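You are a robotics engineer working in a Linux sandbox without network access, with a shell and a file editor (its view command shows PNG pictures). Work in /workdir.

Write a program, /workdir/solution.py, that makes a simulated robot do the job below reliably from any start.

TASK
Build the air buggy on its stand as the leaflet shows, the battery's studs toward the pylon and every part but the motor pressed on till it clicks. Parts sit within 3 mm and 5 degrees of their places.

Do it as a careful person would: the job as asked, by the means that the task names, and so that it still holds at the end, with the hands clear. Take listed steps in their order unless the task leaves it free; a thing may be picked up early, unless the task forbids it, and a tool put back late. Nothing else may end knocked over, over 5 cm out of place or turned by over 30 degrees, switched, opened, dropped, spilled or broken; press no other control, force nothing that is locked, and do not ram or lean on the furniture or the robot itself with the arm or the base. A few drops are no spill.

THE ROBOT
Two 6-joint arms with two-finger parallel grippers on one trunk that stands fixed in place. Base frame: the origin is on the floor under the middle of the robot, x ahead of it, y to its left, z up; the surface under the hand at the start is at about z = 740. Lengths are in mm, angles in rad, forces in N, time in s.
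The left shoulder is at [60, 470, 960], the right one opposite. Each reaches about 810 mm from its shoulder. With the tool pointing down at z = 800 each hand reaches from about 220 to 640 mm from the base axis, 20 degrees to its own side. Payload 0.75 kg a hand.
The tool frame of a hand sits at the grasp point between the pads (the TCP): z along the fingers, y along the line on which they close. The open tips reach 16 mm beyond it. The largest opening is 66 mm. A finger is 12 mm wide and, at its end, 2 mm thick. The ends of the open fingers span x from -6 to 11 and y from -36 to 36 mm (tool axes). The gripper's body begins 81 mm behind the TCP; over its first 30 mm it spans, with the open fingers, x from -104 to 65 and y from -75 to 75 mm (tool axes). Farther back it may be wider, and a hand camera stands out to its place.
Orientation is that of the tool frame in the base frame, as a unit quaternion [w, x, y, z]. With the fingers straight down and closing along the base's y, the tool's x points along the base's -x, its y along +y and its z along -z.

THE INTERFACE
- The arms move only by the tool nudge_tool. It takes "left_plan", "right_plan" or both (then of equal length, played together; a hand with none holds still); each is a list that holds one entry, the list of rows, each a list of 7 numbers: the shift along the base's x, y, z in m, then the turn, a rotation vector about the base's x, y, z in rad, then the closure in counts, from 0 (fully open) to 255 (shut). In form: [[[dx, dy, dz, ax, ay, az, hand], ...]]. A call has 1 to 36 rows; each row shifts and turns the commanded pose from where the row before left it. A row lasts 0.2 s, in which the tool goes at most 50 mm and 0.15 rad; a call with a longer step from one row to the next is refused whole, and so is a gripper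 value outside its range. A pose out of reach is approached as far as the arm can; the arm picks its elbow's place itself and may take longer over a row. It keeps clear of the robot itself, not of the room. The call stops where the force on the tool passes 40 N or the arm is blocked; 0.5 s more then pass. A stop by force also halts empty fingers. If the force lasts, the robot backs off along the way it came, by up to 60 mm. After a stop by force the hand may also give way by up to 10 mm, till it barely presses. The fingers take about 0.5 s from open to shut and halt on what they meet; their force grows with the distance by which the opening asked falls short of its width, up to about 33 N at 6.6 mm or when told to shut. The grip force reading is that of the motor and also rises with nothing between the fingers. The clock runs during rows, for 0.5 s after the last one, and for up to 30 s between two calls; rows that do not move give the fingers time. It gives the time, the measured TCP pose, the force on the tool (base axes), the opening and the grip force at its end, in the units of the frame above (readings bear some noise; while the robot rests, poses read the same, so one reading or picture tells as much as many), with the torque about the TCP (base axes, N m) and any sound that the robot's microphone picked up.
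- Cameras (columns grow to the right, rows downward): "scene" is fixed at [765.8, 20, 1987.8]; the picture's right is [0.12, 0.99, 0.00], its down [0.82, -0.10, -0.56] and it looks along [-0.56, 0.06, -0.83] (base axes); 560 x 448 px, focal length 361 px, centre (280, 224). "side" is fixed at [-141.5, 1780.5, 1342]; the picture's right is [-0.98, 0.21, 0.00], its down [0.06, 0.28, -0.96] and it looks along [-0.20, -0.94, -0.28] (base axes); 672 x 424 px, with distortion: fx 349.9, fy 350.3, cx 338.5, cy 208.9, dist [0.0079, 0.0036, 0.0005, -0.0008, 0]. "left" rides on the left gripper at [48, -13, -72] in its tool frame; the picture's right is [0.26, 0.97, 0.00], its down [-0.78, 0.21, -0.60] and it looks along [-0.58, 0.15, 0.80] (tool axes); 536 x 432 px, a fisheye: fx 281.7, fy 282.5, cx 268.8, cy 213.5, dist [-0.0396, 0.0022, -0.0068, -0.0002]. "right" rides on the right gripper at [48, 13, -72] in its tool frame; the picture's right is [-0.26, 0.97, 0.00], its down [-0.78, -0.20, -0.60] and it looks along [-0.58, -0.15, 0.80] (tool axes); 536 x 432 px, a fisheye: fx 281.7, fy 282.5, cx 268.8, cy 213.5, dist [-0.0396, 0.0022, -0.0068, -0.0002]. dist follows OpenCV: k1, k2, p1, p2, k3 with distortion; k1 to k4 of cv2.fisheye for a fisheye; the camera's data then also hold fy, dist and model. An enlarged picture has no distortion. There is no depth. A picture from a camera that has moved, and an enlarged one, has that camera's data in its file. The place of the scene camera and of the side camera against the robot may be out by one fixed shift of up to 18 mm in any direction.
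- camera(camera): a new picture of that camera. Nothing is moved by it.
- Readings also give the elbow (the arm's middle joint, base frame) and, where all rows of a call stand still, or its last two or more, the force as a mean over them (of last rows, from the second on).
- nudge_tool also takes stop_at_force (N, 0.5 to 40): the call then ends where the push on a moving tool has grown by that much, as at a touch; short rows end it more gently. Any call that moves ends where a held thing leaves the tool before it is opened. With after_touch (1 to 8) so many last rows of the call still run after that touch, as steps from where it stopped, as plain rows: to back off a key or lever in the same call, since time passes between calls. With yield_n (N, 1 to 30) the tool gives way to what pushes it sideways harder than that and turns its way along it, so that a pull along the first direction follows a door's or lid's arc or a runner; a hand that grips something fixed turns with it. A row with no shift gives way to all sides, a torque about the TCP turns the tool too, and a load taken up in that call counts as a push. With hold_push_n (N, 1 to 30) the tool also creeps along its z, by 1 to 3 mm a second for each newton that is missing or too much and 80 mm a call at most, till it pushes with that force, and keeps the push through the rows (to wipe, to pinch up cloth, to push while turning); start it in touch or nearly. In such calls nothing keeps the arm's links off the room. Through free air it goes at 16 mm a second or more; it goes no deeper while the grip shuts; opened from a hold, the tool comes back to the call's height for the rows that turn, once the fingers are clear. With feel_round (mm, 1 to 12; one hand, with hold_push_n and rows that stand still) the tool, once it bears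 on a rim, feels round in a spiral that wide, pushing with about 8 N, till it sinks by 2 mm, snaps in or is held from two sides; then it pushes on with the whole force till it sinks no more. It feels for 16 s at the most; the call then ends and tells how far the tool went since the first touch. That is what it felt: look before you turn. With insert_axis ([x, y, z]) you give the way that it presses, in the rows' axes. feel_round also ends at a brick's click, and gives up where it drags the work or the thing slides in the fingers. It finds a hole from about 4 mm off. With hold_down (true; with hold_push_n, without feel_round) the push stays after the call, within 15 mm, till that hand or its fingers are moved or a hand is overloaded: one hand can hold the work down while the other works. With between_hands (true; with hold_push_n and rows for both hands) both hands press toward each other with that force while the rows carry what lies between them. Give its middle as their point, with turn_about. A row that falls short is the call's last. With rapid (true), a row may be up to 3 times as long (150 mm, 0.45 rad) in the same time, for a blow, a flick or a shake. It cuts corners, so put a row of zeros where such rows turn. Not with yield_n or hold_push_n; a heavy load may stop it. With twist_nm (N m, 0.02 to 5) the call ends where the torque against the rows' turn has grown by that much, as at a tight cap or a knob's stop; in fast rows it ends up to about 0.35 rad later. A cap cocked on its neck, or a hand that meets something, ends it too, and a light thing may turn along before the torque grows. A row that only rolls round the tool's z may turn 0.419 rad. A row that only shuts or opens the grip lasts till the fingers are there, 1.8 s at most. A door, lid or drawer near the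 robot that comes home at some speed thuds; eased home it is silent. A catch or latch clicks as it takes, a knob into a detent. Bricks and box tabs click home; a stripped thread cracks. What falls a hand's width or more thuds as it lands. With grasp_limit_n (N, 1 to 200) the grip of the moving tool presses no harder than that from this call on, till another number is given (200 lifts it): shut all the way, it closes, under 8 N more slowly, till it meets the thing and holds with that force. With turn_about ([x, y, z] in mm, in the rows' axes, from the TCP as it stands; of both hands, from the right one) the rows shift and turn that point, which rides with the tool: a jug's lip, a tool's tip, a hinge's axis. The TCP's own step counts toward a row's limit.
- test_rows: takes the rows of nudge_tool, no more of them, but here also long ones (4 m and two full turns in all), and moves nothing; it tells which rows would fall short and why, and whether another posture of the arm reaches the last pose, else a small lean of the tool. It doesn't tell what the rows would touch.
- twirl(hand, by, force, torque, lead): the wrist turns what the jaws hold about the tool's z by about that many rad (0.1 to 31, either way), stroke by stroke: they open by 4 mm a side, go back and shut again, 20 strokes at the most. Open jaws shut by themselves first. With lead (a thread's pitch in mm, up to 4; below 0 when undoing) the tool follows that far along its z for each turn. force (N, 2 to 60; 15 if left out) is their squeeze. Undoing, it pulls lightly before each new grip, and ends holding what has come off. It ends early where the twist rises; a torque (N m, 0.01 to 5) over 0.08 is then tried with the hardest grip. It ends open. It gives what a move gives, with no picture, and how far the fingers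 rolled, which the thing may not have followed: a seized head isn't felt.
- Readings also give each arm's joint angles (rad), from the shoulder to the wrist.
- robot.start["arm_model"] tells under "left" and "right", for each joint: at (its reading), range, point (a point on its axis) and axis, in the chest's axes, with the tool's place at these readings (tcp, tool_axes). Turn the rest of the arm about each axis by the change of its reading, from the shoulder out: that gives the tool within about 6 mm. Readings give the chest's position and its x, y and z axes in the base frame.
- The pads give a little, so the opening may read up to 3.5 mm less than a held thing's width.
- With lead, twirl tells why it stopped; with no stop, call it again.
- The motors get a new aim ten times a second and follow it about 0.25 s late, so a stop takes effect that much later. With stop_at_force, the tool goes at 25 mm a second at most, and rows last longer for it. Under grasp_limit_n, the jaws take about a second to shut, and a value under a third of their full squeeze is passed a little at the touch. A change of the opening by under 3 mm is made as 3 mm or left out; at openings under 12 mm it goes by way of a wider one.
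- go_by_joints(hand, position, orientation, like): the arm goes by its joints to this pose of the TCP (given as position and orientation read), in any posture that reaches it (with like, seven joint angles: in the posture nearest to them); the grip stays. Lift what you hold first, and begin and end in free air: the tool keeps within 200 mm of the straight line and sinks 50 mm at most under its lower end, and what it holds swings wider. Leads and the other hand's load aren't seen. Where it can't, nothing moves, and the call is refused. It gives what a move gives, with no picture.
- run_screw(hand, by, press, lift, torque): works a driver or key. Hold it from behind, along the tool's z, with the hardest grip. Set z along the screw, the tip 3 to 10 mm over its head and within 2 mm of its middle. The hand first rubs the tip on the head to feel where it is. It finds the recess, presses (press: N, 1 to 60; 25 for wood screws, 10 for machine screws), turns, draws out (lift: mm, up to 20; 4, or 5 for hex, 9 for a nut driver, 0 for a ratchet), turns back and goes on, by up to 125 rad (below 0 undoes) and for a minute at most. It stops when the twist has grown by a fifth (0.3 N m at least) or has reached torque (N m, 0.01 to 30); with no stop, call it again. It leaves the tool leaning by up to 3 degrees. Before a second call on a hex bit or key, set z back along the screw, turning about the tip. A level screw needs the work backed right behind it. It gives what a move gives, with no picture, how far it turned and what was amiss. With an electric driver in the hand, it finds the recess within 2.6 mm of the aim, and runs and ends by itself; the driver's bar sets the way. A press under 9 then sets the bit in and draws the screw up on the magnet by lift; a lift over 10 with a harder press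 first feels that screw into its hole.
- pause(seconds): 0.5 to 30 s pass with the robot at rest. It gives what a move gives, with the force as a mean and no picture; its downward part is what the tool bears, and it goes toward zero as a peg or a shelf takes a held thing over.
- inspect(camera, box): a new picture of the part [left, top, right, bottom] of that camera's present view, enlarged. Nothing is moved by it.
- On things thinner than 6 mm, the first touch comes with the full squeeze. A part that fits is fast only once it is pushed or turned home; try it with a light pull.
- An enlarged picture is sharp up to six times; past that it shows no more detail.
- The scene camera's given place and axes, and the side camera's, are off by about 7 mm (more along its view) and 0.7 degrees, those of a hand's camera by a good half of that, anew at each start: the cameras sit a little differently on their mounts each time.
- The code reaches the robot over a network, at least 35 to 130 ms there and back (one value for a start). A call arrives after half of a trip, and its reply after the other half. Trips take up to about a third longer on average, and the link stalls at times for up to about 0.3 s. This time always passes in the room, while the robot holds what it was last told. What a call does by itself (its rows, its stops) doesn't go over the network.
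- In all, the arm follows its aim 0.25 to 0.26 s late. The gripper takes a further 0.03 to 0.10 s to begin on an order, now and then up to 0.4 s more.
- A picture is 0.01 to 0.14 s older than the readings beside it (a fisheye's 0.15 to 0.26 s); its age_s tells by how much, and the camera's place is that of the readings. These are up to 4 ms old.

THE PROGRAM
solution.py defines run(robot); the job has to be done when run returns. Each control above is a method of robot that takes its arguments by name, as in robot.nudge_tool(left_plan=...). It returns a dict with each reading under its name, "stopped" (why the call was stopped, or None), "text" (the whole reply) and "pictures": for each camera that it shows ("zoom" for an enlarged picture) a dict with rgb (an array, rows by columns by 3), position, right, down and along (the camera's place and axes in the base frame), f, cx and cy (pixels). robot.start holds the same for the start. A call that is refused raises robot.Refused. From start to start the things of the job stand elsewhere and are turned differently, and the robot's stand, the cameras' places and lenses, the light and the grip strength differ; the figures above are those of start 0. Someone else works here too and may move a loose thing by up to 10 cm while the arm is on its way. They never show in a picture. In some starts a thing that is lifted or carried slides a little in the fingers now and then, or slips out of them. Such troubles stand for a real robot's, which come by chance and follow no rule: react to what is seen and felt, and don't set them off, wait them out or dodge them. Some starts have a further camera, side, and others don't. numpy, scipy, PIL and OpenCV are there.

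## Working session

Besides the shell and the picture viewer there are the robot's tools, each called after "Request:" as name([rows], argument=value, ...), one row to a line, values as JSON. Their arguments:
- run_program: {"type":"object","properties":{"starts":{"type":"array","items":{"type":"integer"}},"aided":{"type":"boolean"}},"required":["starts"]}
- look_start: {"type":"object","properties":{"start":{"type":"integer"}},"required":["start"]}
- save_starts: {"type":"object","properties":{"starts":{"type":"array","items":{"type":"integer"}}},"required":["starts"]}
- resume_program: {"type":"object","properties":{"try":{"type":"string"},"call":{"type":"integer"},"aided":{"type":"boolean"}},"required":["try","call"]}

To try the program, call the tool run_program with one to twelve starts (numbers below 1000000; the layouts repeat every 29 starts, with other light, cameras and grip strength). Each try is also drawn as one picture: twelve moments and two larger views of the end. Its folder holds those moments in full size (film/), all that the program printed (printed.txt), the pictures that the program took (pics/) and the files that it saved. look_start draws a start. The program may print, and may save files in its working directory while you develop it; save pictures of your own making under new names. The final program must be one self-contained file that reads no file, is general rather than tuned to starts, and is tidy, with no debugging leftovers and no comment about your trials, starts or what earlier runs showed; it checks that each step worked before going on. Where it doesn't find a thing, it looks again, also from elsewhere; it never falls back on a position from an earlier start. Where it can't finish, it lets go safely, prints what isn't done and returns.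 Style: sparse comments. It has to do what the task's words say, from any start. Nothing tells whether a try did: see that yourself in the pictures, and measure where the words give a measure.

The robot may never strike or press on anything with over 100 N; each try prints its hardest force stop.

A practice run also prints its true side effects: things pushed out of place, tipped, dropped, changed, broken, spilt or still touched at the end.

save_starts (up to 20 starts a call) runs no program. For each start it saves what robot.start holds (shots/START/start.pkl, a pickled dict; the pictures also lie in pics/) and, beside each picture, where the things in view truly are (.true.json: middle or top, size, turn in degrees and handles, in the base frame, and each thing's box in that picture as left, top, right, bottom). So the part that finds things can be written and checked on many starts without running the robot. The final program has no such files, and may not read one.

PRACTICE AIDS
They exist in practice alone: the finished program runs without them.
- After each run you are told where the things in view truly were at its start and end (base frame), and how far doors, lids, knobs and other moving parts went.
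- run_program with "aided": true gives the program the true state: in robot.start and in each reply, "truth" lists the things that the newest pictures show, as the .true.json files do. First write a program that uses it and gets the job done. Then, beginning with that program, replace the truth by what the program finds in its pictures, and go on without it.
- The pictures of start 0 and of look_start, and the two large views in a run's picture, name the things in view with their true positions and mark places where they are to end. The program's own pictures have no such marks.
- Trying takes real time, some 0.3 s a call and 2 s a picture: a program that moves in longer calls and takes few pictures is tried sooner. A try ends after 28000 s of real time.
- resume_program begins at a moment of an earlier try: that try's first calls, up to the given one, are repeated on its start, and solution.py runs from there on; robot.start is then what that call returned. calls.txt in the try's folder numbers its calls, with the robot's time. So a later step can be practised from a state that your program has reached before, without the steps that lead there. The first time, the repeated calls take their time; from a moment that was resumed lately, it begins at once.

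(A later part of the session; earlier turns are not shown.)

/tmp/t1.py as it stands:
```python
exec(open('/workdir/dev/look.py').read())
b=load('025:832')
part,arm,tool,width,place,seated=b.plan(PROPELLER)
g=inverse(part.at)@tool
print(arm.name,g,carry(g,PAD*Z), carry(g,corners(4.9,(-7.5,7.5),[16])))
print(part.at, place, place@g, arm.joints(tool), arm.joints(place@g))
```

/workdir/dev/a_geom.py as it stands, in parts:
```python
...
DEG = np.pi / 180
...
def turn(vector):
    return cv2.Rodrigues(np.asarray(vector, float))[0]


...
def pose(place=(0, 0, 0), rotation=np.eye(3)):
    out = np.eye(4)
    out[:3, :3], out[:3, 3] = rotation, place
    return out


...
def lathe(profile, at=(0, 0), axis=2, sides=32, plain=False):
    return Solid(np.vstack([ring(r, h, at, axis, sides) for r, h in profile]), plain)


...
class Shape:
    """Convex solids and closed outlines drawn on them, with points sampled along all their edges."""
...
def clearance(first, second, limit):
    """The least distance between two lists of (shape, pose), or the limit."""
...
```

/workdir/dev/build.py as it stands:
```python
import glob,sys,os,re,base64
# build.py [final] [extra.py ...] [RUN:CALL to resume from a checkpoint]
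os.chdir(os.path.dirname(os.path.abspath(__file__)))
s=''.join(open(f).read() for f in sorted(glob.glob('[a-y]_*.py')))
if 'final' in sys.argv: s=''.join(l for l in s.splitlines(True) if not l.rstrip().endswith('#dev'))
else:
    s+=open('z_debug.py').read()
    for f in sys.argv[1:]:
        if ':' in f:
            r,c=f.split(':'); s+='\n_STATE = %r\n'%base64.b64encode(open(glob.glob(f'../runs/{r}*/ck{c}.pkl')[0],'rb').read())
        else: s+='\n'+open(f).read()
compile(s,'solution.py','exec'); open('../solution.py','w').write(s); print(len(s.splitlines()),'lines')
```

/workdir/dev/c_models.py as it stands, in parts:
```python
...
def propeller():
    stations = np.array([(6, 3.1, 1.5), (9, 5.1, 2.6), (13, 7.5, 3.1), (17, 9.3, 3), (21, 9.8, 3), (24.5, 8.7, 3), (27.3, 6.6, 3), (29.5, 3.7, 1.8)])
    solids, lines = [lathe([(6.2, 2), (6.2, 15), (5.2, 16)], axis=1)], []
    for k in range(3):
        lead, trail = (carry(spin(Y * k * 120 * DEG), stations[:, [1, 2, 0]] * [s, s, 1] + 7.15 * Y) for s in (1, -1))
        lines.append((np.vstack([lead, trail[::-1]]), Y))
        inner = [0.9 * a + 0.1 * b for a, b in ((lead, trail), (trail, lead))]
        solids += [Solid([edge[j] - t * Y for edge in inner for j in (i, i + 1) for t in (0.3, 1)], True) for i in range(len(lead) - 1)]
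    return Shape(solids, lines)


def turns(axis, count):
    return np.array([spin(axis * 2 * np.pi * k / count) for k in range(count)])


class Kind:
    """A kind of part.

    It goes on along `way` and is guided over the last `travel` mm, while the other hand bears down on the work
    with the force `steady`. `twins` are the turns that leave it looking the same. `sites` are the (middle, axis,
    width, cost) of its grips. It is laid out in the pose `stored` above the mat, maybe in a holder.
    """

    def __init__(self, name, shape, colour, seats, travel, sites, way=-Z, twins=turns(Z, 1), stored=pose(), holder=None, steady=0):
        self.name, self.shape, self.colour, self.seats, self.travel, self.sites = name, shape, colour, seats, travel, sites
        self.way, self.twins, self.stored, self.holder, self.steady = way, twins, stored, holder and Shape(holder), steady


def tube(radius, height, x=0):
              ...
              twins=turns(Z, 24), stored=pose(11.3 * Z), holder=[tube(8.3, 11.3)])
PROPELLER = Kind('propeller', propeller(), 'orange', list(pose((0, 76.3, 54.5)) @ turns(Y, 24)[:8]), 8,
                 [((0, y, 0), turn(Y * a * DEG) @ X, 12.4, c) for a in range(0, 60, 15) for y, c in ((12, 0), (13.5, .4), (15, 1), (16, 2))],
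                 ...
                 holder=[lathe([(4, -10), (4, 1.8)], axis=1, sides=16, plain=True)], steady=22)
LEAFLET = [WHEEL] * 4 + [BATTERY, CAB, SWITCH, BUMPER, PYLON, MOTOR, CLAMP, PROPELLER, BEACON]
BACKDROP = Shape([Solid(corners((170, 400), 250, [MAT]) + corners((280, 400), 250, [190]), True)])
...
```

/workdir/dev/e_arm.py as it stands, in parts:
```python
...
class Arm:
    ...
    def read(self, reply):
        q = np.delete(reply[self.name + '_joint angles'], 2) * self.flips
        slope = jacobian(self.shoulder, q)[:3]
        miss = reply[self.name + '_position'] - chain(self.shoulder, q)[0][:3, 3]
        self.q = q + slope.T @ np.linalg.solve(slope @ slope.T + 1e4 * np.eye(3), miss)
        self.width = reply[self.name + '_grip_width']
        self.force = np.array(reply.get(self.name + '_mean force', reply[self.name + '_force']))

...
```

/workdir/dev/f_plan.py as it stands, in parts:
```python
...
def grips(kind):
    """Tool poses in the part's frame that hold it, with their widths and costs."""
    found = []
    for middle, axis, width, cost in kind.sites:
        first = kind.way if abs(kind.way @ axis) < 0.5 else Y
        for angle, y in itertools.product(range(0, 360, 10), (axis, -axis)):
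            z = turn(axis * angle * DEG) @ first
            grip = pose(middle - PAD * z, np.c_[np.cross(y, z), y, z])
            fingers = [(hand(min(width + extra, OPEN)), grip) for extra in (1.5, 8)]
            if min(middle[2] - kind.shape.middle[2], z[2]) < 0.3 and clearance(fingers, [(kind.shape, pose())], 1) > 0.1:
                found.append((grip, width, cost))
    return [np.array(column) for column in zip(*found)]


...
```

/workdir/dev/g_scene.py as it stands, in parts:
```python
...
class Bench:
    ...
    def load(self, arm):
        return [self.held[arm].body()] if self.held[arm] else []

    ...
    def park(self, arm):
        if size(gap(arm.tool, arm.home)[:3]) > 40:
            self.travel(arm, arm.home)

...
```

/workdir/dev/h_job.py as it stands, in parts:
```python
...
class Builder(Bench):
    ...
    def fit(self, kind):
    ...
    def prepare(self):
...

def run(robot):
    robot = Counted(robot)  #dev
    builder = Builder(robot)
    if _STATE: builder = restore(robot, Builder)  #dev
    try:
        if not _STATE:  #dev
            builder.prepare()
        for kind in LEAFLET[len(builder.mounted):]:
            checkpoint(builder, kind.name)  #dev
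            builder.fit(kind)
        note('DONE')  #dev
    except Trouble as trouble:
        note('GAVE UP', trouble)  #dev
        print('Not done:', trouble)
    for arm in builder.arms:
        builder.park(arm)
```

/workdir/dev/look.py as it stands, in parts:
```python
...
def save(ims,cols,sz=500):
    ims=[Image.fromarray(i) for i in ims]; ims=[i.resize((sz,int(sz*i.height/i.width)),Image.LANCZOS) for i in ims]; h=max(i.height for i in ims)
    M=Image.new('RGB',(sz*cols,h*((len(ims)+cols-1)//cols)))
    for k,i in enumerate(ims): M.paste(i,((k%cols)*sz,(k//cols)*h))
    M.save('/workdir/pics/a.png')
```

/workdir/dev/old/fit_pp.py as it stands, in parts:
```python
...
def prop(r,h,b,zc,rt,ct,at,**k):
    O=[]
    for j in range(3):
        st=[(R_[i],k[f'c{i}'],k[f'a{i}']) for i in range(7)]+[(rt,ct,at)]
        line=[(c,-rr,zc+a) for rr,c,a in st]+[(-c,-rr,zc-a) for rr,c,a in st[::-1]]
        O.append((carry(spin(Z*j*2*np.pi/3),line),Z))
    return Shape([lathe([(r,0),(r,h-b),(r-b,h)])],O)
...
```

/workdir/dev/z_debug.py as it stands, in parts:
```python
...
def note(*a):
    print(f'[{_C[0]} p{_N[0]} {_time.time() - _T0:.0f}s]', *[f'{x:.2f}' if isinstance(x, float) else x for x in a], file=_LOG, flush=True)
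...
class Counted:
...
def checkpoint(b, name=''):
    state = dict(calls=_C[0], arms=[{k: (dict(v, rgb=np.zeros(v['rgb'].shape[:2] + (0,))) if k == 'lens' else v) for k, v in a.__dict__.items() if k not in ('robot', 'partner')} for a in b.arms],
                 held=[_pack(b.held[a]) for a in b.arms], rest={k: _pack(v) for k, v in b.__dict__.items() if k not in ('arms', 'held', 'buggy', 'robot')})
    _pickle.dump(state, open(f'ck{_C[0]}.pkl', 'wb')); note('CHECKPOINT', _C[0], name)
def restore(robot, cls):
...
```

```bash
cd /workdir; python - <<'E'
from PIL import Image
import glob
F=sorted(glob.glob('runs/004*/pics/*_zoom.png'))
ims=[Image.open(f).convert('RGB').resize((300,300)) for f in F]
M=Image.new('RGB',(1500,600))
for k,i in enumerate(ims): M.paste(i,((k%5)*300,(k//5)*300))
M.save('pics/a.png')
E
python - <<'E'
import json
j=json.load(open('/workdir/shots/0/pics/000_scene.true.json'))
for t in (j if isinstance(j,list) else j.get('things',j)): print(json.dumps(t)[:260])
E
```

```text
{"name": "buggy motor", "centre": [450.0, -130.0, 780.0], "size": [20.0, 15.0, 34.0], "yaw": 0.0, "tilt": 90, "foot_top_z": [773.0, 788.0], "box": [217, 356, 228, 363]}
{"name": "buggy wheel", "centre": [335.0, 277.0, 786.0], "size": [42.0, 42.0, 13.0], "yaw": -90.0, "tilt": 90, "foot_top_z": [763.0, 809.0], "box": [334, 306, 346, 313]}
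{"name": "buggy wheel", "centre": [335.0, 201.0, 786.0], "size": [42.0, 42.0, 13.0], "yaw": -90.0, "tilt": 90, "foot_top_z": [763.0, 809.0], "box": [312, 308, 325, 316]}
{"name": "buggy wheel", "centre": [397.0, 277.0, 786.0], "size": [42.0, 42.0, 13.0], "yaw": -90.0, "tilt": 90, "foot_top_z": [763.0, 809.0], "box": [338, 323, 351, 331]}
{"name": "buggy wheel", "centre": [397.0, 201.0, 786.0], "size": [42.0, 42.0, 13.0], "yaw": -90.0, "tilt": 90, "foot_top_z": [763.0, 809.0], "box": [315, 326, 328, 334]}
{"name": "motor pylon", "centre": [520.0, -140.0, 791.0], "size": [31.0, 26.0, 53.0], "yaw": -90.0, "tilt": 0, "foot_top_z": [765.0, 818.0], "box": [213, 375, 224, 387]}
{"name": "motor clamp", "centre": [450.0, -215.0, 773.0], "size": [16.0, 31.0, 17.0], "yaw": -90.0, "tilt": 0, "foot_top_z": [765.0, 782.0], "box": [193, 357, 199, 369]}
{"name": "buggy propeller", "centre": [520.0, -220.0, 785.0], "size": [48.0, 53.0, 16.0], "yaw": -90.0, "tilt": 0, "foot_top_z": [777.0, 793.0], "box": [186, 376, 202, 395]}
{"name": "purple block battery", "centre": [375.0, -145.0, 774.0], "size": [48.0, 26.0, 17.0], "yaw": -90.0, "tilt": 0, "foot_top_z": [765.0, 782.0], "box": [210, 332, 225, 342]}
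{"name": "buggy cab", "centre": [500.0, 240.0, 788.0], "size": [59.0, 37.0, 47.0], "yaw": -90.0, "tilt": 0, "foot_top_z": [765.0, 812.0], "box": [329, 354, 350, 369]}
{"name": "roof beacon", "centre": [385.0, -225.0, 783.0], "size": [14.0, 14.0, 32.0], "yaw": -90.0, "tilt": 0, "foot_top_z": [766.0, 799.0]}
{"name": "buggy switch", "centre": [315.0, -140.0, 780.0], "size": [16.0, 26.0, 27.0], "yaw": -90.0, "tilt": 0, "foot_top_z": [766.0, 793.0], "box": [216, 314, 221, 323]}
{"name": "buggy bumper", "centre": [320.0, -215.0, 772.0], "size": [14.0, 60.0, 14.0], "yaw": 0.0, "tilt": 0, "foot_top_z": [765.0, 779.0], "box": [187, 320, 206, 327]}
{"name": "front right axle", "centre": [398.0, -33.0, 787.0], "moves": "turns", "axis": [-1.0, 0.0, 0.0], "pivot": [402.0, -33.0, 787.0], "now": 0.0, "shut_open": [0.0, 360.0]}
{"name": "buggy chassis", "centre": [430.0, 18.0, 795.0], "size": [183.0, 56.0, 28.0], "yaw": -90.0, "tilt": 0, "foot_top_z": [781.0, 809.0], "box": [239, 334, 297, 358]}
{"name": "rear right axle", "centre": [398.0, 83.0, 787.0], "moves": "turns", "axis": [-1.0, 0.0, 0.0], "pivot": [402.0, 83.0, 787.0], "now": 0.0, "shut_open": [0.0, 360.0]}
```

View /workdir/pics/a.png

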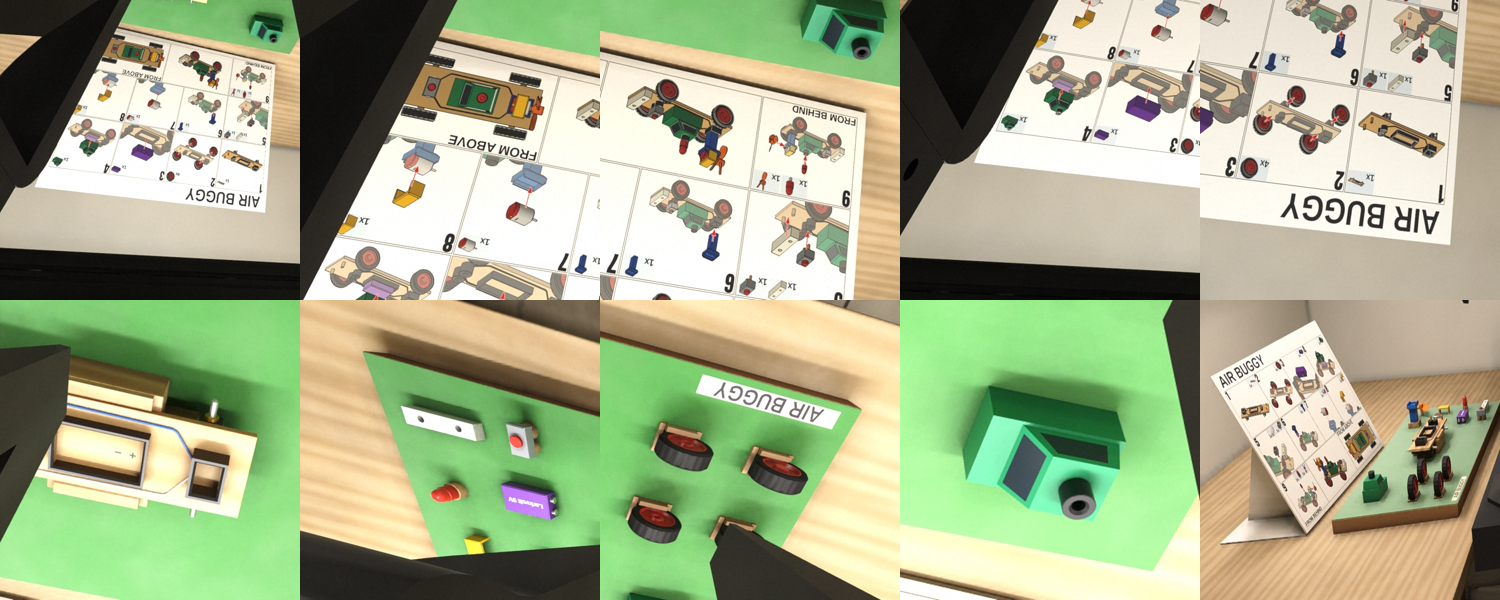

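```bash
cd /workdir; python - <<'E'
from PIL import Image
import glob
F=sorted(glob.glob('runs/004*/pics/*_zoom.png'))
a=Image.open(F[2]).convert('RGB').rotate(180); print(a.size); w=a.width
b=Image.open(F[1]).convert('RGB').rotate(180)
M=Image.new('RGB',(1500,500))
M.paste(a.crop((int(.42*w),int(.38*w),int(.72*w),int(.68*w))).resize((500,500),Image.LANCZOS),(0,0))
M.paste(b.crop((int(.12*w),int(.5*w),int(.42*w),int(.8*w))).resize((500,500),Image.LANCZOS),(500,0))
p=Image.open('pics/prop.png').convert('RGB'); print(p.size)
M.save('pics/a.png')
E
```

```text
(536, 536)
(1600, 800)
```

View /workdir/pics/a.png

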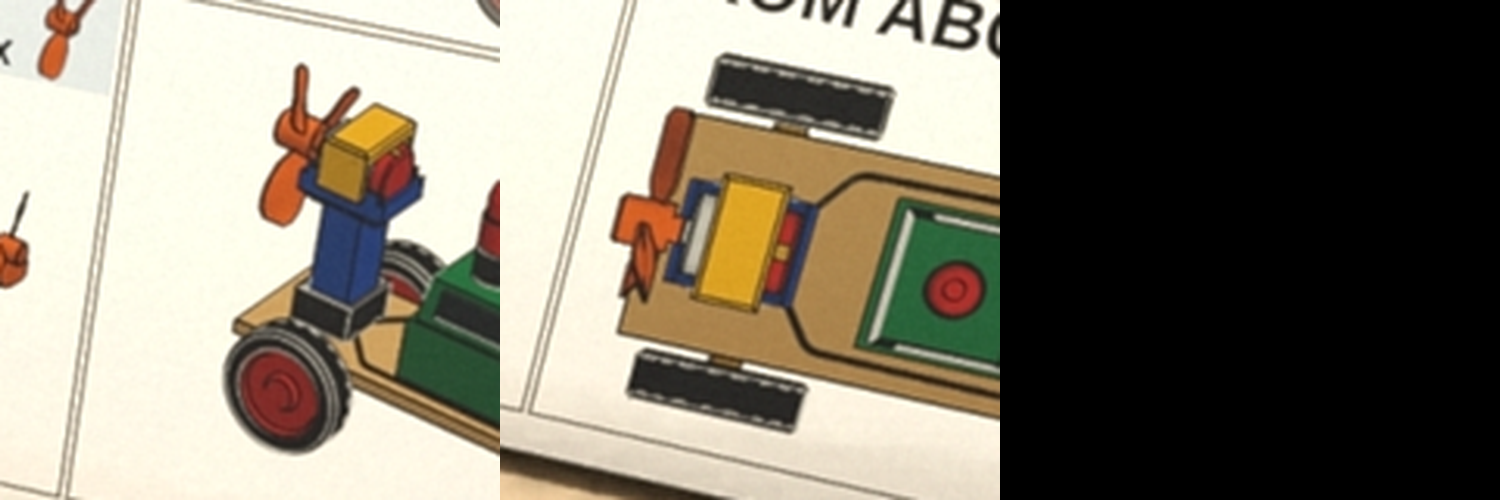

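View /workdir/pics/prop.png

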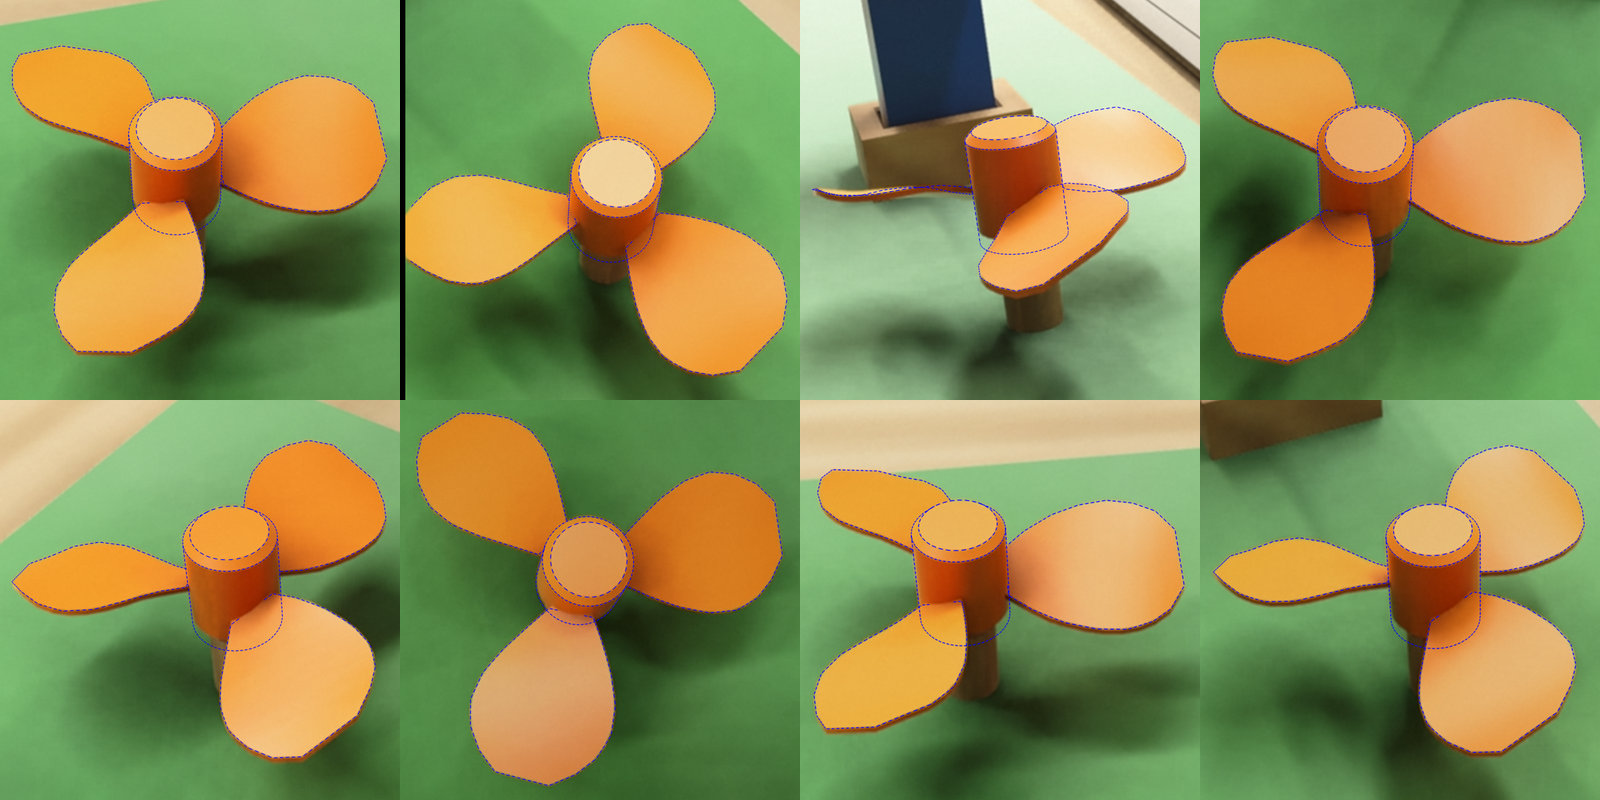

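```bash
cd /workdir/dev; python - <<'E'
import re
s=open('c_models.py').read()
s=s.replace("""    solids, lines = [lathe([(6.2, 2), (6.2, 15), (5.2, 16)], axis=1)], []""","""    solids, lines = [lathe([(6.2, 2), (6.2, 15), (5.2, 16)], axis=1), lathe([(3, 0), (3, 2)], axis=1, sides=16, plain=True)], []""")
s=s.replace("""    width, cost) of its grips. It is laid out in the pose `stored` above the mat, maybe in a holder.""","""    width, cost) of its grips, which keep out of `sweep`. It is laid out in the pose `stored` above the mat, maybe
    in a holder.""")
s=s.replace("""stored=pose(), holder=None, steady=0):
        self.name, self.shape, self.colour, self.seats, self.travel, self.sites = name, shape, colour, seats, travel, sites
        self.way, self.twins, self.stored, self.holder, self.steady = way, twins, stored, holder and Shape(holder), steady""","""stored=pose(), holder=None,
                 steady=0, sweep=()):
        self.name, self.shape, self.colour, self.seats, self.travel, self.sites = name, shape, colour, seats, travel, sites
        self.way, self.twins, self.stored, self.holder, self.steady = way, twins, stored, holder and Shape(holder), steady
        self.bulk = Shape([*shape.solids, *sweep]) if sweep else shape""")
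a=s.index("PROPELLER = Kind"); b=s.index("LEAFLET =")
s=s[:a]+"""PROPELLER = Kind('propeller', propeller(), 'orange', [pose((0, 76.3, 54.5), turn(Y * 90 * DEG))], 8,
                 [((0, y, 0), turn(Y * a * DEG) @ X, 12.4, c) for a in range(0, 60, 15) for y, c in ((14, 0), (14.6, .2), (15.3, .6), (16.2, 1.6))],
                 way=-Y, twins=turns(Y, 3), stored=pose(11 * Z, turn(X * 90 * DEG)),
                 holder=[lathe([(4, -11), (4, -0.2)], axis=1, sides=16, plain=True)], steady=22,
                 sweep=[lathe([(29.5, 4), (29.5, 10.4)], axis=1, plain=True)])
"""+s[b:]
open('c_models.py','w').write(s)
s=open('f_plan.py').read()
s=s.replace("clearance(fingers, [(kind.shape, pose())], 1) > 0.1","clearance(fingers, [(kind.bulk, pose())], 1) > 0.1")
open('f_plan.py','w').write(s)
E
python /tmp/t1.py; python build.py 025:832
```

```text
    chain [('right', np.float64(1.0), np.float64(12.4), array([319., -27., 766.])), ('left', np.float64(20.0), np.float64(12.4), array([435., 100., 853.]))] 8
    plan propeller 8.439991803731361
right [[ 0.97 -0.26 -0.   -0.  ]
 [ 0.    0.   -1.   27.  ]
 [ 0.26  0.97 -0.    0.  ]
 [ 0.    0.    0.    1.  ]] [-0. 14. -0.] [[-2.79 11.   -8.51]
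 [-6.67 11.    5.98]
 [ 6.67 11.   -5.98]
 [ 2.79 11.    8.51]]
[[  -0.5     0.02   -0.86  525.03]
 [  -0.86    0.      0.5  -217.05]
 [   0.01    1.      0.02  777.22]
 [   0.      0.      0.      1.  ]] [[ -0.5    0.     0.87 318.91]
 [  0.87   0.     0.5  -26.58]
 [ -0.     1.    -0.   766.07]
 [  0.     0.     0.     1.  ]] [[ -0.26   0.97  -0.   318.91]
 [  0.97   0.26  -0.   -26.58]
 [  0.     0.    -1.   793.07]
 [  0.     0.     0.     1.  ]] [ 0.48  0.81  1.18  0.06  1.2  -0.32] [1.02 0.76 1.32 0.05 1.09 2.32]
1576 lines
```

Request:
resume_program(try="025_start0", call=832)

```text
start 0: the program ran to its end; ended at 1520 s after 39 calls; force stops 1, the hardest at 40 N; side effects: none; picture: runs/026_start0/film.png
truly, at the start (base frame, mm): buggy motor middle [450.0, -130.0, 780.0], turned 0.0 degrees; buggy wheel middle [335.0, 277.0, 786.0], turned -90.0 degrees; buggy wheel middle [335.0, 201.0, 786.0], turned -90.0 degrees; buggy wheel middle [397.0, 277.0, 786.0], turned -90.0 degrees; buggy wheel middle [397.0, 201.0, 786.0], turned -90.0 degrees; motor pylon middle [520.0, -140.0, 791.0], turned -90.0 degrees; motor clamp middle [450.0, -215.0, 773.0], turned -90.0 degrees; buggy propeller middle [520.0, -220.0, 785.0], turned -90.0 degrees; purple block battery middle [375.0, -145.0, 774.0], turned -90.0 degrees; buggy cab middle [500.0, 240.0, 788.0], turned -90.0 degrees; roof beacon middle [385.0, -225.0, 783.0], turned -90.0 degrees; buggy switch middle [315.0, -140.0, 780.0], turned -90.0 degrees; buggy bumper middle [320.0, -215.0, 772.0], turned 0.0 degrees; front right axle middle [398.0, -33.0, 787.0], turned to 0.0 degrees (shut 0.0, open 360.0); buggy chassis middle [430.0, 18.0, 795.0], turned -90.0 degrees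; rear right axle middle [398.0, 83.0, 787.0], turned to 0.0 degrees (shut 0.0, open 360.0)
truly, at the end (base frame, mm): buggy motor middle [430.0, 76.0, 864.0], turned -1.0 degrees; buggy wheel middle [467.0, -40.0, 786.0], turned 89.0 degrees; buggy wheel middle [392.0, -39.0, 786.0], turned 89.0 degrees; buggy wheel middle [394.0, 76.0, 799.0], turned -91.0 degrees; buggy wheel middle [467.0, 75.0, 799.0], turned -91.0 degrees; motor pylon middle [431.0, 75.0, 836.0], turned -91.0 degrees; motor clamp middle [430.0, 72.0, 867.0], turned 89.0 degrees; buggy propeller middle [505.0, -244.0, 773.0], turned -2.0 degrees; buggy cab middle [430.0, 14.0, 826.0], turned -91.0 degrees; roof beacon middle [384.0, -225.0, 783.0], turned -90.0 degrees; buggy switch middle [429.0, -39.0, 811.0], turned 89.0 degrees; buggy bumper middle [428.0, -73.0, 799.0], turned -91.0 degrees
truly, parts that move: front right axle turns from 0 (shut) to 360 (open) degrees: 0 at the start, 0 to 0 on the way, 0 at the end; rear right axle turns from 0 (shut) to 360 (open) degrees: 0 at the start, -6.3 to 0 on the way, -6.3 at the end
Not done: the right arm was stopped: stopped in row 2 (right hand): the force on the tool passed its limit at 40 N (the readings are from after the stop); the commanded pose is now the measured one
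```

```bash
cd /workdir; ./lg 026 'xxx' 250 | tail -40; tail -45 runs/026*/calls.txt | cut -c1-150
```

```text
[832 p0 27s] CHECKPOINT 832 propeller
[832 p0 28s] chain [('right', (1.0), (12.4), ([319., -27., 766.])), ('left', (20.0), (12.4), ([435., 100., 853.]))] 8
[832 p0 28s] plan propeller 8.44
[836 p1 33s] part propeller 0.82 [0.71 1.26 -0.7 -0.28 0.08 0.1]
[862 p1 45s] shut 7.70 12.40 [0.04 -2.52 19.36 0.24 0.03 -0.55]
[863 p1 46s] TROUBLE the fingers missed the propeller
[866 p1 47s] TEXT stops so far: 1, the hardest at 40 N | stopped in row 2 (right hand): the force on the tool passed its limit at 40 N (the readings are from after the stop); the commanded pose is now the measured one
[866 p1 47s] GAVE UP the right arm was stopped: stopped in row 2 (right hand): the force on the tool passed its limit at 40 N (the readings are from after the stop); the commanded pose is now the measured one
827 1460.3 s nudge_tool
828 1461.0 s nudge_tool
829 1461.1 s inspect
830 1462.3 s nudge_tool
831 1462.4 s inspect
832 1464.7 s nudge_tool
833 1464.7 s camera
834 1464.8 s camera
835 1468.2 s nudge_tool
836 1475.2 s nudge_tool
837 1476.0 s nudge_tool
838 1476.0 s inspect
839 1477.8 s nudge_tool
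840 1479.5 s nudge_tool
841 1480.5 s nudge_tool
842 1481.4 s nudge_tool
843 1482.4 s nudge_tool
844 1483.3 s nudge_tool
845 1484.3 s nudge_tool
846 1485.2 s nudge_tool
847 1486.2 s nudge_tool
848 1487.2 s nudge_tool
849 1488.1 s nudge_tool
850 1489.1 s nudge_tool
851 1490.0 s nudge_tool
852 1493.0 s nudge_tool
853 1494.0 s nudge_tool
854 1494.9 s nudge_tool
855 1495.9 s nudge_tool
856 1496.8 s nudge_tool
857 1497.8 s nudge_tool
858 1498.7 s nudge_tool
859 1499.7 s nudge_tool
860 1500.7 s nudge_tool
861 1501.6 s nudge_tool
862 1502.6 s nudge_tool
863 1503.5 s nudge_tool
864 1504.9 s nudge_tool
865 1506.2 s nudge_tool
866 1507.2 s nudge_tool
867 1508.6 s nudge_tool
868 1509.5 s nudge_tool
869 1510.3 s go_by_joints
870 1518.2 s nudge_tool
871 1520.3 s nudge_tool
```

View /workdir/runs/026_start0/film.png

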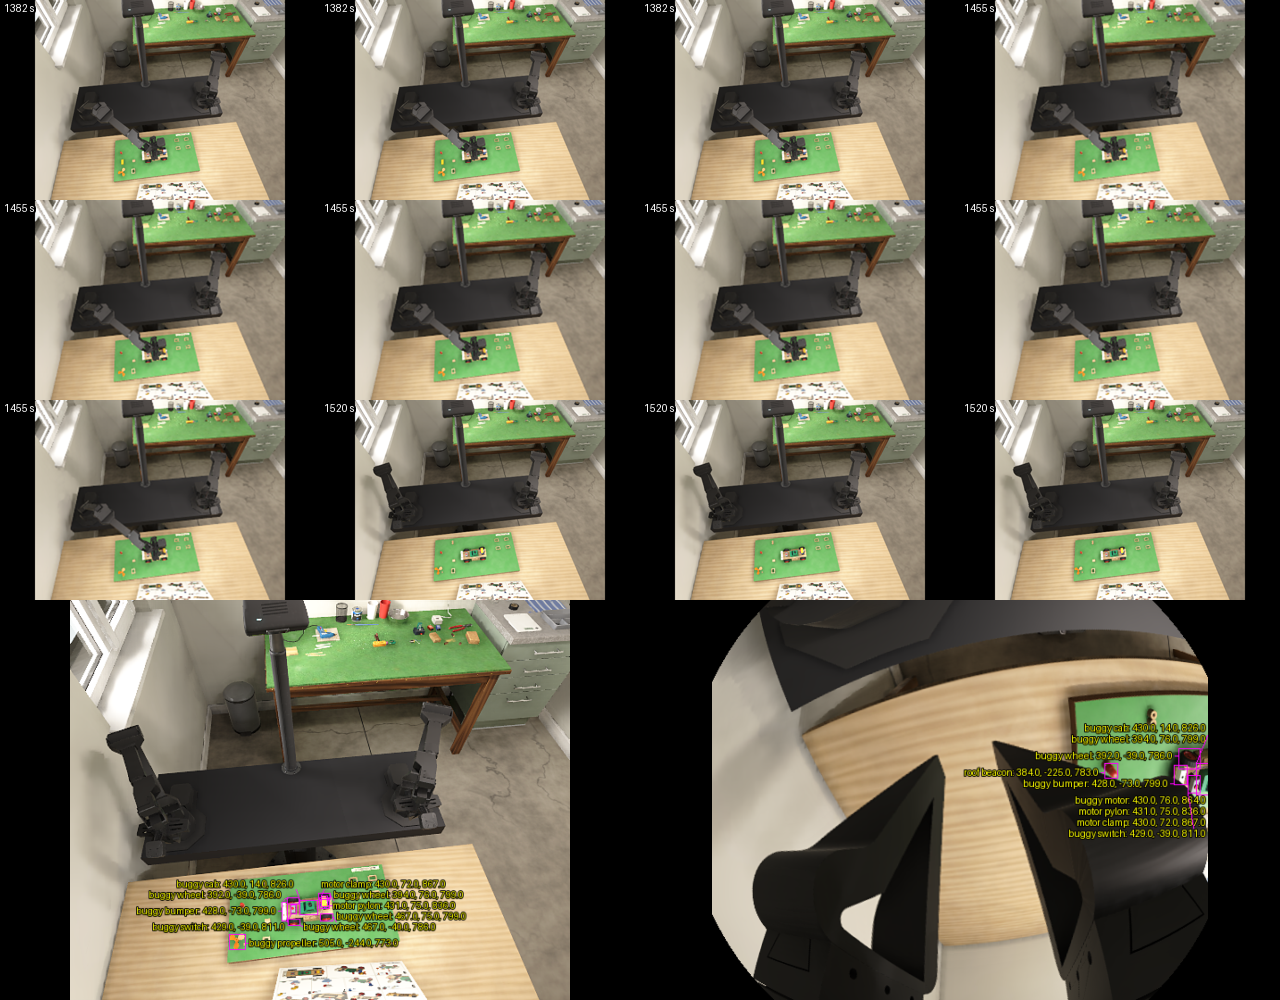

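```bash
cd /workdir; ls runs/026*/ runs/025*/ | head -70 | tr '\n' ' '; cat dev/tr.py; python dev/tr.py 026 835-866
```

```text
runs/025_start0/: calls.txt ck782.pkl ck832.pkl f000.jpg f001.jpg f002.jpg f003.jpg f004.jpg f005.jpg f006.jpg f007.jpg f008.jpg f009.jpg f010.jpg f011.jpg f012.jpg film film.png log.txt pics printed.txt solution.py trace.pkl  runs/026_start0/: calls.txt ck832.pkl f000.jpg film film.png log.txt pics printed.txt solution.py trace.pkl import sys,pickle,glob
exec(open('/workdir/dev/lib.py').read().replace("os.path.dirname(os.path.abspath(__file__))","'/workdir/dev'"))
def load_trace(run):
    f=open(glob.glob(f'/workdir/runs/{run}*')[0]+'/trace.pkl','rb'); out=[]
    while True:
        try: out.append(pickle.load(f))
        except EOFError: return out
SH={'left':np.array([60,470,960.]),'right':np.array([60,-470,960.])}
if __name__=='__main__':
    a,b=map(int,sys.argv[2].split('-'))
    for c,name,caller,aim,q,sag,force,width in load_trace(sys.argv[1]):
        if a<=c<=b:
            A,Q=chain(SH[name],aim)[0],chain(SH[name],q)[0]
            print(c,name[0],caller[:8].ljust(8),Q[:3,3].round(1),'lag',((aim-q)*1e3).round(1),'sag',(sag*1e3).round(0),force.round(0),width)
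835 r photogra [ 519.9 -205.5  799.8] lag [-27.6 -97.1  17.1  -8.2  68.7 -29.8] sag [-13. -34.   8.  -1.   4. -24.] [-5. -3.  1.] 36.3
837 r grip     [ 523.5 -210.4  800.2] lag [-17.7 -98.5  21.6  -4.2  66.5 -25.8] sag [-13. -34.   8.  -1.   4. -24.] [-3. -3.  1.] 20.4
838 r follow   [ 526.8 -207.2  782.7] lag [ -25.6 -127.7   45.1  -10.1   61.8  -25.1] sag [-13. -34.   8.  -1.   4. -24.] [ 7.  4. -2.] 20.4
839 r correct  [ 523.7 -210.   785.7] lag [ -33.4 -125.3   32.7  -14.3   84.   -18.4] sag [-17. -42.  16.  -4.  12. -23.] [11.  7. -5.] 20.6
840 r correct  [ 523.2 -210.5  785.9] lag [ -38.  -129.4   38.7  -14.8   76.3  -21.5] sag [-17. -42.  16.  -4.  12. -23.] [13.  8. -4.] 20.6
841 r correct  [ 521.9 -216.3  784.7] lag [ -30.9 -129.    33.8  -11.2   65.7  -23.2] sag [-17. -42.  16.  -4.  12. -23.] [ 6.  2. -3.] 20.3
842 r correct  [ 520.7 -217.5  784. ] lag [ -27.1 -129.    31.    -9.9   65.   -27.4] sag [-17. -42.  16.  -4.  12. -23.] [ 6.  3. -2.] 20.3
843 r correct  [ 519.2 -212.9  784.7] lag [ -26.7 -128.6   12.6   -8.2   66.6  -26.5] sag [-17. -42.  16.  -4.  12. -23.] [ 3.  2. -2.] 20.3
844 r correct  [ 521.1 -214.8  785.3] lag [ -31.  -129.2   15.9   -6.9   65.2  -25.7] sag [-17. -42.  16.  -4.  12. -23.] [ 1.  1. -3.] 20.3
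845 r correct  [ 521.9 -216.   785.8] lag [ -31.5 -127.7   20.4   -0.6   66.   -26.2] sag [-17. -42.  16.  -4.  12. -23.] [ 5.  3. -2.] 20.3
846 r correct  [ 522.  -216.   786.1] lag [ -31.9 -127.1   22.     1.1   66.   -26.7] sag [-17. -42.  16.  -4.  12. -23.] [ 4.  3. -3.] 20.3
847 r correct  [ 522.2 -215.9  786.4] lag [ -27.5 -127.    23.8   -9.4   65.9  -24.2] sag [-17. -42.  16.  -4.  12. -23.] [ 6.  4. -3.] 20.3
848 r correct  [ 519.8 -213.4  785.9] lag [ -23.6 -126.3   22.3  -12.    66.3  -24.4] sag [-17. -42.  16.  -4.  12. -23.] [ 7.  3. -2.] 20.3
849 r correct  [ 520.4 -214.9  786. ] lag [ -28.  -127.    22.9  -12.4   63.5  -23.8] sag [-17. -42.  16.  -4.  12. -23.] [ 0. -0. -2.] 20.3
850 r follow   [ 526.8 -211.9  781.8] lag [ -24.7 -108.4   42.    -5.6   56.2  -31.2] sag [-17. -42.  16.  -4.  12. -23.] [3. 1. 7.] 20.2
851 r correct  [ 522.5 -214.   781.7] lag [ -29.5 -115.8   35.1   -5.7   74.   -28. ] sag [-19. -50.  24.  -3.  20. -25.] [7. 4. 3.] 20.4
852 r correct  [ 521.9 -216.4  781.9] lag [ -30.5 -117.5   32.2   -6.7   64.9  -23.9] sag [-19. -50.  24.  -3.  20. -25.] [7. 4. 3.] 20.3
853 r correct  [ 523.7 -217.9  783.4] lag [ -27.9 -118.2   24.4   -7.7   59.9  -20.3] sag [-19. -50.  24.  -3.  20. -25.] [-3. -1. -1.] 20.3
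854 r correct  [ 521.3 -213.7  782.9] lag [ -25.8 -117.    25.8   -7.7   65.   -24. ] sag [-19. -50.  24.  -3.  20. -25.] [ 3.  1. -1.] 20.3
855 r correct  [ 522.1 -215.4  783. ] lag [ -28.1 -117.1   26.4   -8.7   63.9  -24. ] sag [-19. -50.  24.  -3.  20. -25.] [ 3.  2. -1.] 20.3
856 r correct  [ 522.2 -216.5  782.5] lag [ -28.9 -116.7   23.4   -9.8   66.1  -23.6] sag [-19. -50.  24.  -3.  20. -25.] [ 5.  2. -0.] 20.3
857 r correct  [ 522.9 -217.   782.4] lag [ -29.8 -117.5   19.2   -7.5   66.6  -28.5] sag [-19. -50.  24.  -3.  20. -25.] [ 1.  2. -2.] 20.3
858 r correct  [ 522.9 -216.7  782.6] lag [ -29.6 -117.3   18.1   -4.8   66.2  -27.6] sag [-19. -50.  24.  -3.  20. -25.] [ 1.  1. -1.] 20.3
859 r correct  [ 523.4 -216.7  783. ] lag [ -29.1 -117.3   18.4   -7.3   65.7  -27.5] sag [-19. -50.  24.  -3.  20. -25.] [-3.  0.  0.] 20.3
860 r correct  [ 522.6 -212.8  784.8] lag [ -24.8 -117.4   25.4   -9.5   60.7  -27.5] sag [-19. -50.  24.  -3.  20. -25.] [-2. -1. -0.] 20.3
861 r correct  [ 522.3 -214.2  783.5] lag [ -28.3 -115.7   24.5  -12.4   67.7  -23.1] sag [-19. -50.  24.  -3.  20. -25.] [ 5.  3. -2.] 20.3
862 r grip     [ 522.4 -214.9  783.3] lag [ -29.5 -115.5   23.5   -5.1   68.5  -25.1] sag [-19. -50.  24.  -3.  20. -25.] [ 1.  1. -0.] 7.7
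863 r grip     [ 522.  -215.3  783.9] lag [ -28.3 -115.3   25.1   -7.4   63.   -27.1] sag [-19. -50.  24.  -3.  20. -25.] [ 0.  0. -1.] 20.7
864 l bear     [ 220.9  403.5 1010.8] lag [  2.4 -14.8  -1.5  -0.9  -3.6   0.8] sag [  2. -18.  -1.  -1.  -4.   1.] [ 2. -1.  1.] 0.0
865 r bear     [ 529.9 -211.6  781.5] lag [-19.4 -67.   49.1  -1.4  36.8 -40.3] sag [-19. -50.  24.  -3.  20. -25.] [-12.  -7.  26.] 20.4
866 r follow   [ 532.5 -209.5  781.3] lag [-20.6 -89.9  25.4  -3.2  50.2 -20.4] sag [-19. -50.  24.  -3.  20. -25.] [4. 2. 3.] 20.9
```

```bash
cd /workdir; python dev/tr.py 025 820-853
```

```text
820 r correct  [437.2  73.9 871.9] lag [  0.1  -4.3   4.7 -16.9   8.9 -15.1] sag [ -5. -26.  10.  -1. -12. -12.] [3. 3. 8.] 30.2
821 r bear     [437.3  73.7 872.1] lag [-10.6  -5.2  11.8  -9.7  -5.1 -12.6] sag [ -5. -26.  10.  -1. -12. -12.] [-4. -3.  6.] 30.2
822 r bear     [437.8  74.  871.9] lag [-16.    1.3  14.8 -14.4   3.1 -16.9] sag [ -5. -26.  10.  -1. -12. -12.] [ 3.  5. 10.] 30.2
823 r bear     [437.9  73.9 871.9] lag [-20.6  10.7  16.4 -16.4   4.  -23.2] sag [ -5. -26.  10.  -1. -12. -12.] [-4. -3. 11.] 30.2
824 r bear     [438.   73.5 871.1] lag [-24.5  16.2  21.3 -21.9   4.5 -15.6] sag [ -5. -26.  10.  -1. -12. -12.] [-0.  3. 14.] 30.2
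825 r bear     [437.7  73.4 871.3] lag [ -4.2 -20.7  -1.9 -10.1  -2.2 -11.9] sag [ -5. -26.  10.  -1. -12. -12.] [1. 1. 2.] 30.2
826 r photogra [437.7  73.4 871.4] lag [ -4.4 -20.2  -1.9  -8.1  -2.4 -11.9] sag [ -5. -26.  10.  -1. -12. -12.] [0. 0. 1.] 30.2
828 r photogra [437.6  73.4 871.4] lag [ -4.5 -20.2  -2.   -8.1  -2.6 -11.9] sag [ -5. -26.  10.  -1. -12. -12.] [ 0.  0. -0.] 30.2
830 r grip     [437.9  73.  871.3] lag [ -4.6 -19.6  -2.3  -4.   -2.2 -20.9] sag [ -5. -26.  10.  -1. -12. -12.] [-2. -2. -1.] 36.3
831 r follow   [439.6  69.5 880. ] lag [ -5.3 -43.3  12.8   0.3  -1.3 -15. ] sag [ -5. -26.  10.  -1. -12. -12.] [ 7.  7. -2.] 36.3
832 r follow   [437.6  60.4 907.8] lag [ -7.5 -38.4   4.5   2.5   6.1 -22.1] sag [ -4. -27.   9.   1.  -9. -14.] [ 7.  7. -1.] 36.3
833 r grip     [437.5  60.2 908.7] lag [ -7.4 -35.8   2.5   2.5   5.8 -22.1] sag [ -5. -26.   5.   2.  -4. -19.] [ 5.  6. -2.] 36.3
834 r follow   [ 515.5 -221.   843.8] lag [ -7.7 -27.4   0.2  -1.5   2.8 -13.8] sag [ -5. -26.   5.   2.  -4. -19.] [ 6.  3. -2.] 36.3
835 r photogra [ 515.4 -221.1  843.9] lag [ -7.6 -27.   -0.1  -1.5   2.5 -13.8] sag [ -5. -21.   1.   2.  -3. -18.] [ 6.  3. -2.] 36.3
837 r grip     [ 514.6 -223.1  844.1] lag [ -7.3 -22.2  -7.9   5.6   4.3 -24.8] sag [ -5. -21.   1.   2.  -3. -18.] [ 4.  2. -2.] 20.3
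838 r follow   [ 517.  -221.5  813.4] lag [ -4.9   1.3  -3.5  -0.2  -7.5 -21.1] sag [ -5. -21.   1.   2.  -3. -18.] [-2. -0.  1.] 20.3
839 r correct  [ 518.7 -221.8  811.3] lag [ -7.1   2.9 -12.    6.9  -1.4 -25.1] sag [ -5. -18.  -3.   2.  -3. -20.] [-4. -1.  1.] 20.3
840 r correct  [ 519.1 -221.   811.4] lag [ -7.8   4.6 -17.1  10.4   5.  -28.7] sag [ -5. -18.  -3.   2.  -3. -20.] [-2. -1.  1.] 20.3
841 r follow   [ 520.3 -220.4  801.7] lag [ -8.7   3.9 -13.9   7.8  -2.2 -25.1] sag [ -5. -18.  -3.   2.  -3. -20.] [-2. -2.  2.] 20.3
842 r correct  [ 521.6 -219.8  801.4] lag [ -9.5  10.2 -16.   10.1   1.3 -26. ] sag [ -6. -15.  -5.   3.  -2. -21.] [-4. -2.  6.] 20.4
843 r correct  [ 522.  -219.5  801. ] lag [ -8.7  13.6 -13.7   6.2   1.9 -23. ] sag [ -6. -15.  -5.   3.  -2. -21.] [-7. -4.  7.] 20.4
844 r correct  [ 522.1 -219.7  800.8] lag [ -4.5  17.5  -1.5   1.7   4.7 -23.3] sag [ -6. -15.  -5.   3.  -2. -21.] [-1. -1. 11.] 20.4
845 r correct  [ 522.3 -220.1  799.7] lag [ -4.9  20.   -2.2   6.4  11.3 -23.2] sag [ -6. -15.  -5.   3.  -2. -21.] [-1.  0. 10.] 20.4
846 r correct  [ 522.5 -220.3  799.4] lag [ -4.3  21.1  -0.6   8.4  14.7 -20.5] sag [ -6. -15.  -5.   3.  -2. -21.] [ 1.  1. 10.] 20.4
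847 r correct  [ 522.5 -220.4  799.3] lag [ -3.6  22.5   0.1  10.9  16.9 -18.4] sag [ -6. -15.  -5.   3.  -2. -21.] [ 4.  1. 11.] 20.4
848 r correct  [ 522.4 -220.4  799.3] lag [ -2.5  22.8   0.8  11.5  16.9 -16.2] sag [ -6. -15.  -5.   3.  -2. -21.] [ 5.  2. 11.] 20.4
849 r correct  [ 522.4 -220.5  799.2] lag [ -1.4  22.7   1.4  12.7  16.9 -21.3] sag [ -6. -15.  -5.   3.  -2. -21.] [ 6.  1. 12.] 20.4
850 r correct  [ 522.6 -220.4  798.9] lag [ -0.3  19.5   7.7  13.9  10.4 -20.3] sag [ -6. -15.  -5.   3.  -2. -21.] [ 6.  2. 13.] 20.6
851 r correct  [ 522.4 -220.7  798.8] lag [  1.1  21.2   6.   15.3  17.7 -22.2] sag [ -6. -15.  -5.   3.  -2. -21.] [ 6.  2. 10.] 20.6
852 r correct  [ 522.3 -220.8  798.8] lag [  2.4  21.5   7.5  16.6  14.7 -25.7] sag [ -6. -15.  -5.   3.  -2. -21.] [ 5.  2. 10.] 20.6
853 r grip     [ 522.3 -220.9  798.8] lag [  5.2  21.5   7.4   7.6  14.6 -18.7] sag [ -6. -15.  -5.   3.  -2. -21.] [ 6.  2. 13.] 15.3
```

```bash
cd /workdir/dev; python - <<'E'
s=open('h_job.py').read()
a=s.index("def run(robot):")
s=s[:a]+'''def run(robot):
    builder = Builder(robot)
    try:
        if builder.stand is None:
            builder.prepare()
        for kind in LEAFLET[len(builder.mounted):]:
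            checkpoint(builder, kind.name)  #dev
            builder.fit(kind)
        note('DONE')  #dev
    except Trouble as trouble:
        note('GAVE UP', trouble)  #dev
        print('Not done:', trouble)
    for arm in builder.arms:
        builder.park(arm)
'''
open('h_job.py','w').write(s)
s=open('z_debug.py').read()
s+='''_run, _Builder = run, Builder
def run(robot):
    global Builder
    if _STATE: Builder = lambda r: restore(r, _Builder)
    _run(Counted(robot))
'''
open('z_debug.py','w').write(s)
E
python - <<'E'
import pickle
f='/workdir/runs/025_start0/ck832.pkl'; s=pickle.load(open(f,'rb')); s['calls']=834; pickle.dump(s,open('/workdir/runs/025_start0/ck834.pkl','wb'))
E
rm ../runs/025_start0/ck832.pkl; sed -i "s/025:832/025:834/" /tmp/t1.py; sed -n 828,838p ../runs/025*/calls.txt; python build.py 025:834
```

```text
828 1461.0 s nudge_tool
829 1461.1 s inspect
830 1462.3 s nudge_tool
831 1462.4 s inspect
832 1464.7 s nudge_tool
833 1466.7 s nudge_tool
834 1468.8 s nudge_tool
835 1472.8 s nudge_tool
836 1478.9 s nudge_tool
837 1479.6 s nudge_tool
838 1479.7 s inspect
1579 lines
```

Request:
resume_program(try="025_start0", call=834)

```text
start 0: the program ran to its end; ended at 1788 s after 198 calls; force stops 0; side effects: bug propeller is still touched; picture: runs/027_start0/film.png
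truly, at the start (base frame, mm): buggy motor middle [450.0, -130.0, 780.0], turned 0.0 degrees; buggy wheel middle [335.0, 277.0, 786.0], turned -90.0 degrees; buggy wheel middle [335.0, 201.0, 786.0], turned -90.0 degrees; buggy wheel middle [397.0, 277.0, 786.0], turned -90.0 degrees; buggy wheel middle [397.0, 201.0, 786.0], turned -90.0 degrees; motor pylon middle [520.0, -140.0, 791.0], turned -90.0 degrees; motor clamp middle [450.0, -215.0, 773.0], turned -90.0 degrees; buggy propeller middle [520.0, -220.0, 785.0], turned -90.0 degrees; purple block battery middle [375.0, -145.0, 774.0], turned -90.0 degrees; buggy cab middle [500.0, 240.0, 788.0], turned -90.0 degrees; roof beacon middle [385.0, -225.0, 783.0], turned -90.0 degrees; buggy switch middle [315.0, -140.0, 780.0], turned -90.0 degrees; buggy bumper middle [320.0, -215.0, 772.0], turned 0.0 degrees; front right axle middle [398.0, -33.0, 787.0], turned to 0.0 degrees (shut 0.0, open 360.0); buggy chassis middle [430.0, 18.0, 795.0], turned -90.0 degrees; rear right axle middle [398.0, 83.0, 787.0], turned to 0.0 degrees (shut 0.0, open 360.0)
truly, at the end (base frame, mm): buggy motor middle [432.0, 92.0, 852.0], turned -1.0 degrees; buggy wheel middle [472.0, -33.0, 786.0], turned 83.0 degrees; buggy wheel middle [394.0, -33.0, 787.0], turned 90.0 degrees; buggy wheel middle [395.0, 83.0, 787.0], turned -90.0 degrees; buggy wheel middle [468.0, 83.0, 787.0], turned -90.0 degrees; motor pylon middle [431.0, 87.0, 824.0], turned -90.0 degrees; motor clamp middle [431.0, 87.0, 855.0], turned 89.0 degrees; buggy propeller middle [222.0, 403.0, 995.0], turned 36.0 degrees; buggy cab middle [431.0, 25.0, 821.0], turned -90.0 degrees; roof beacon middle [385.0, -225.0, 783.0], turned -90.0 degrees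; buggy switch middle [431.0, -29.0, 812.0], turned 90.0 degrees; buggy bumper middle [431.0, -64.0, 804.0], turned -90.0 degrees
truly, parts that move: front right axle turns from 0 (shut) to 360 (open) degrees: 0 at the start, 0 to 0 on the way, 0 at the end; rear right axle turns from 0 (shut) to 360 (open) degrees: 0 at the start, 0 to 0 on the way, 0 at the end; front left axle turns from 0 (shut) to 360 (open) degrees: -2.5 at the start, -2.6 to -1.9 on the way, -1.9 at the end
Not done: the propeller did not go home
```

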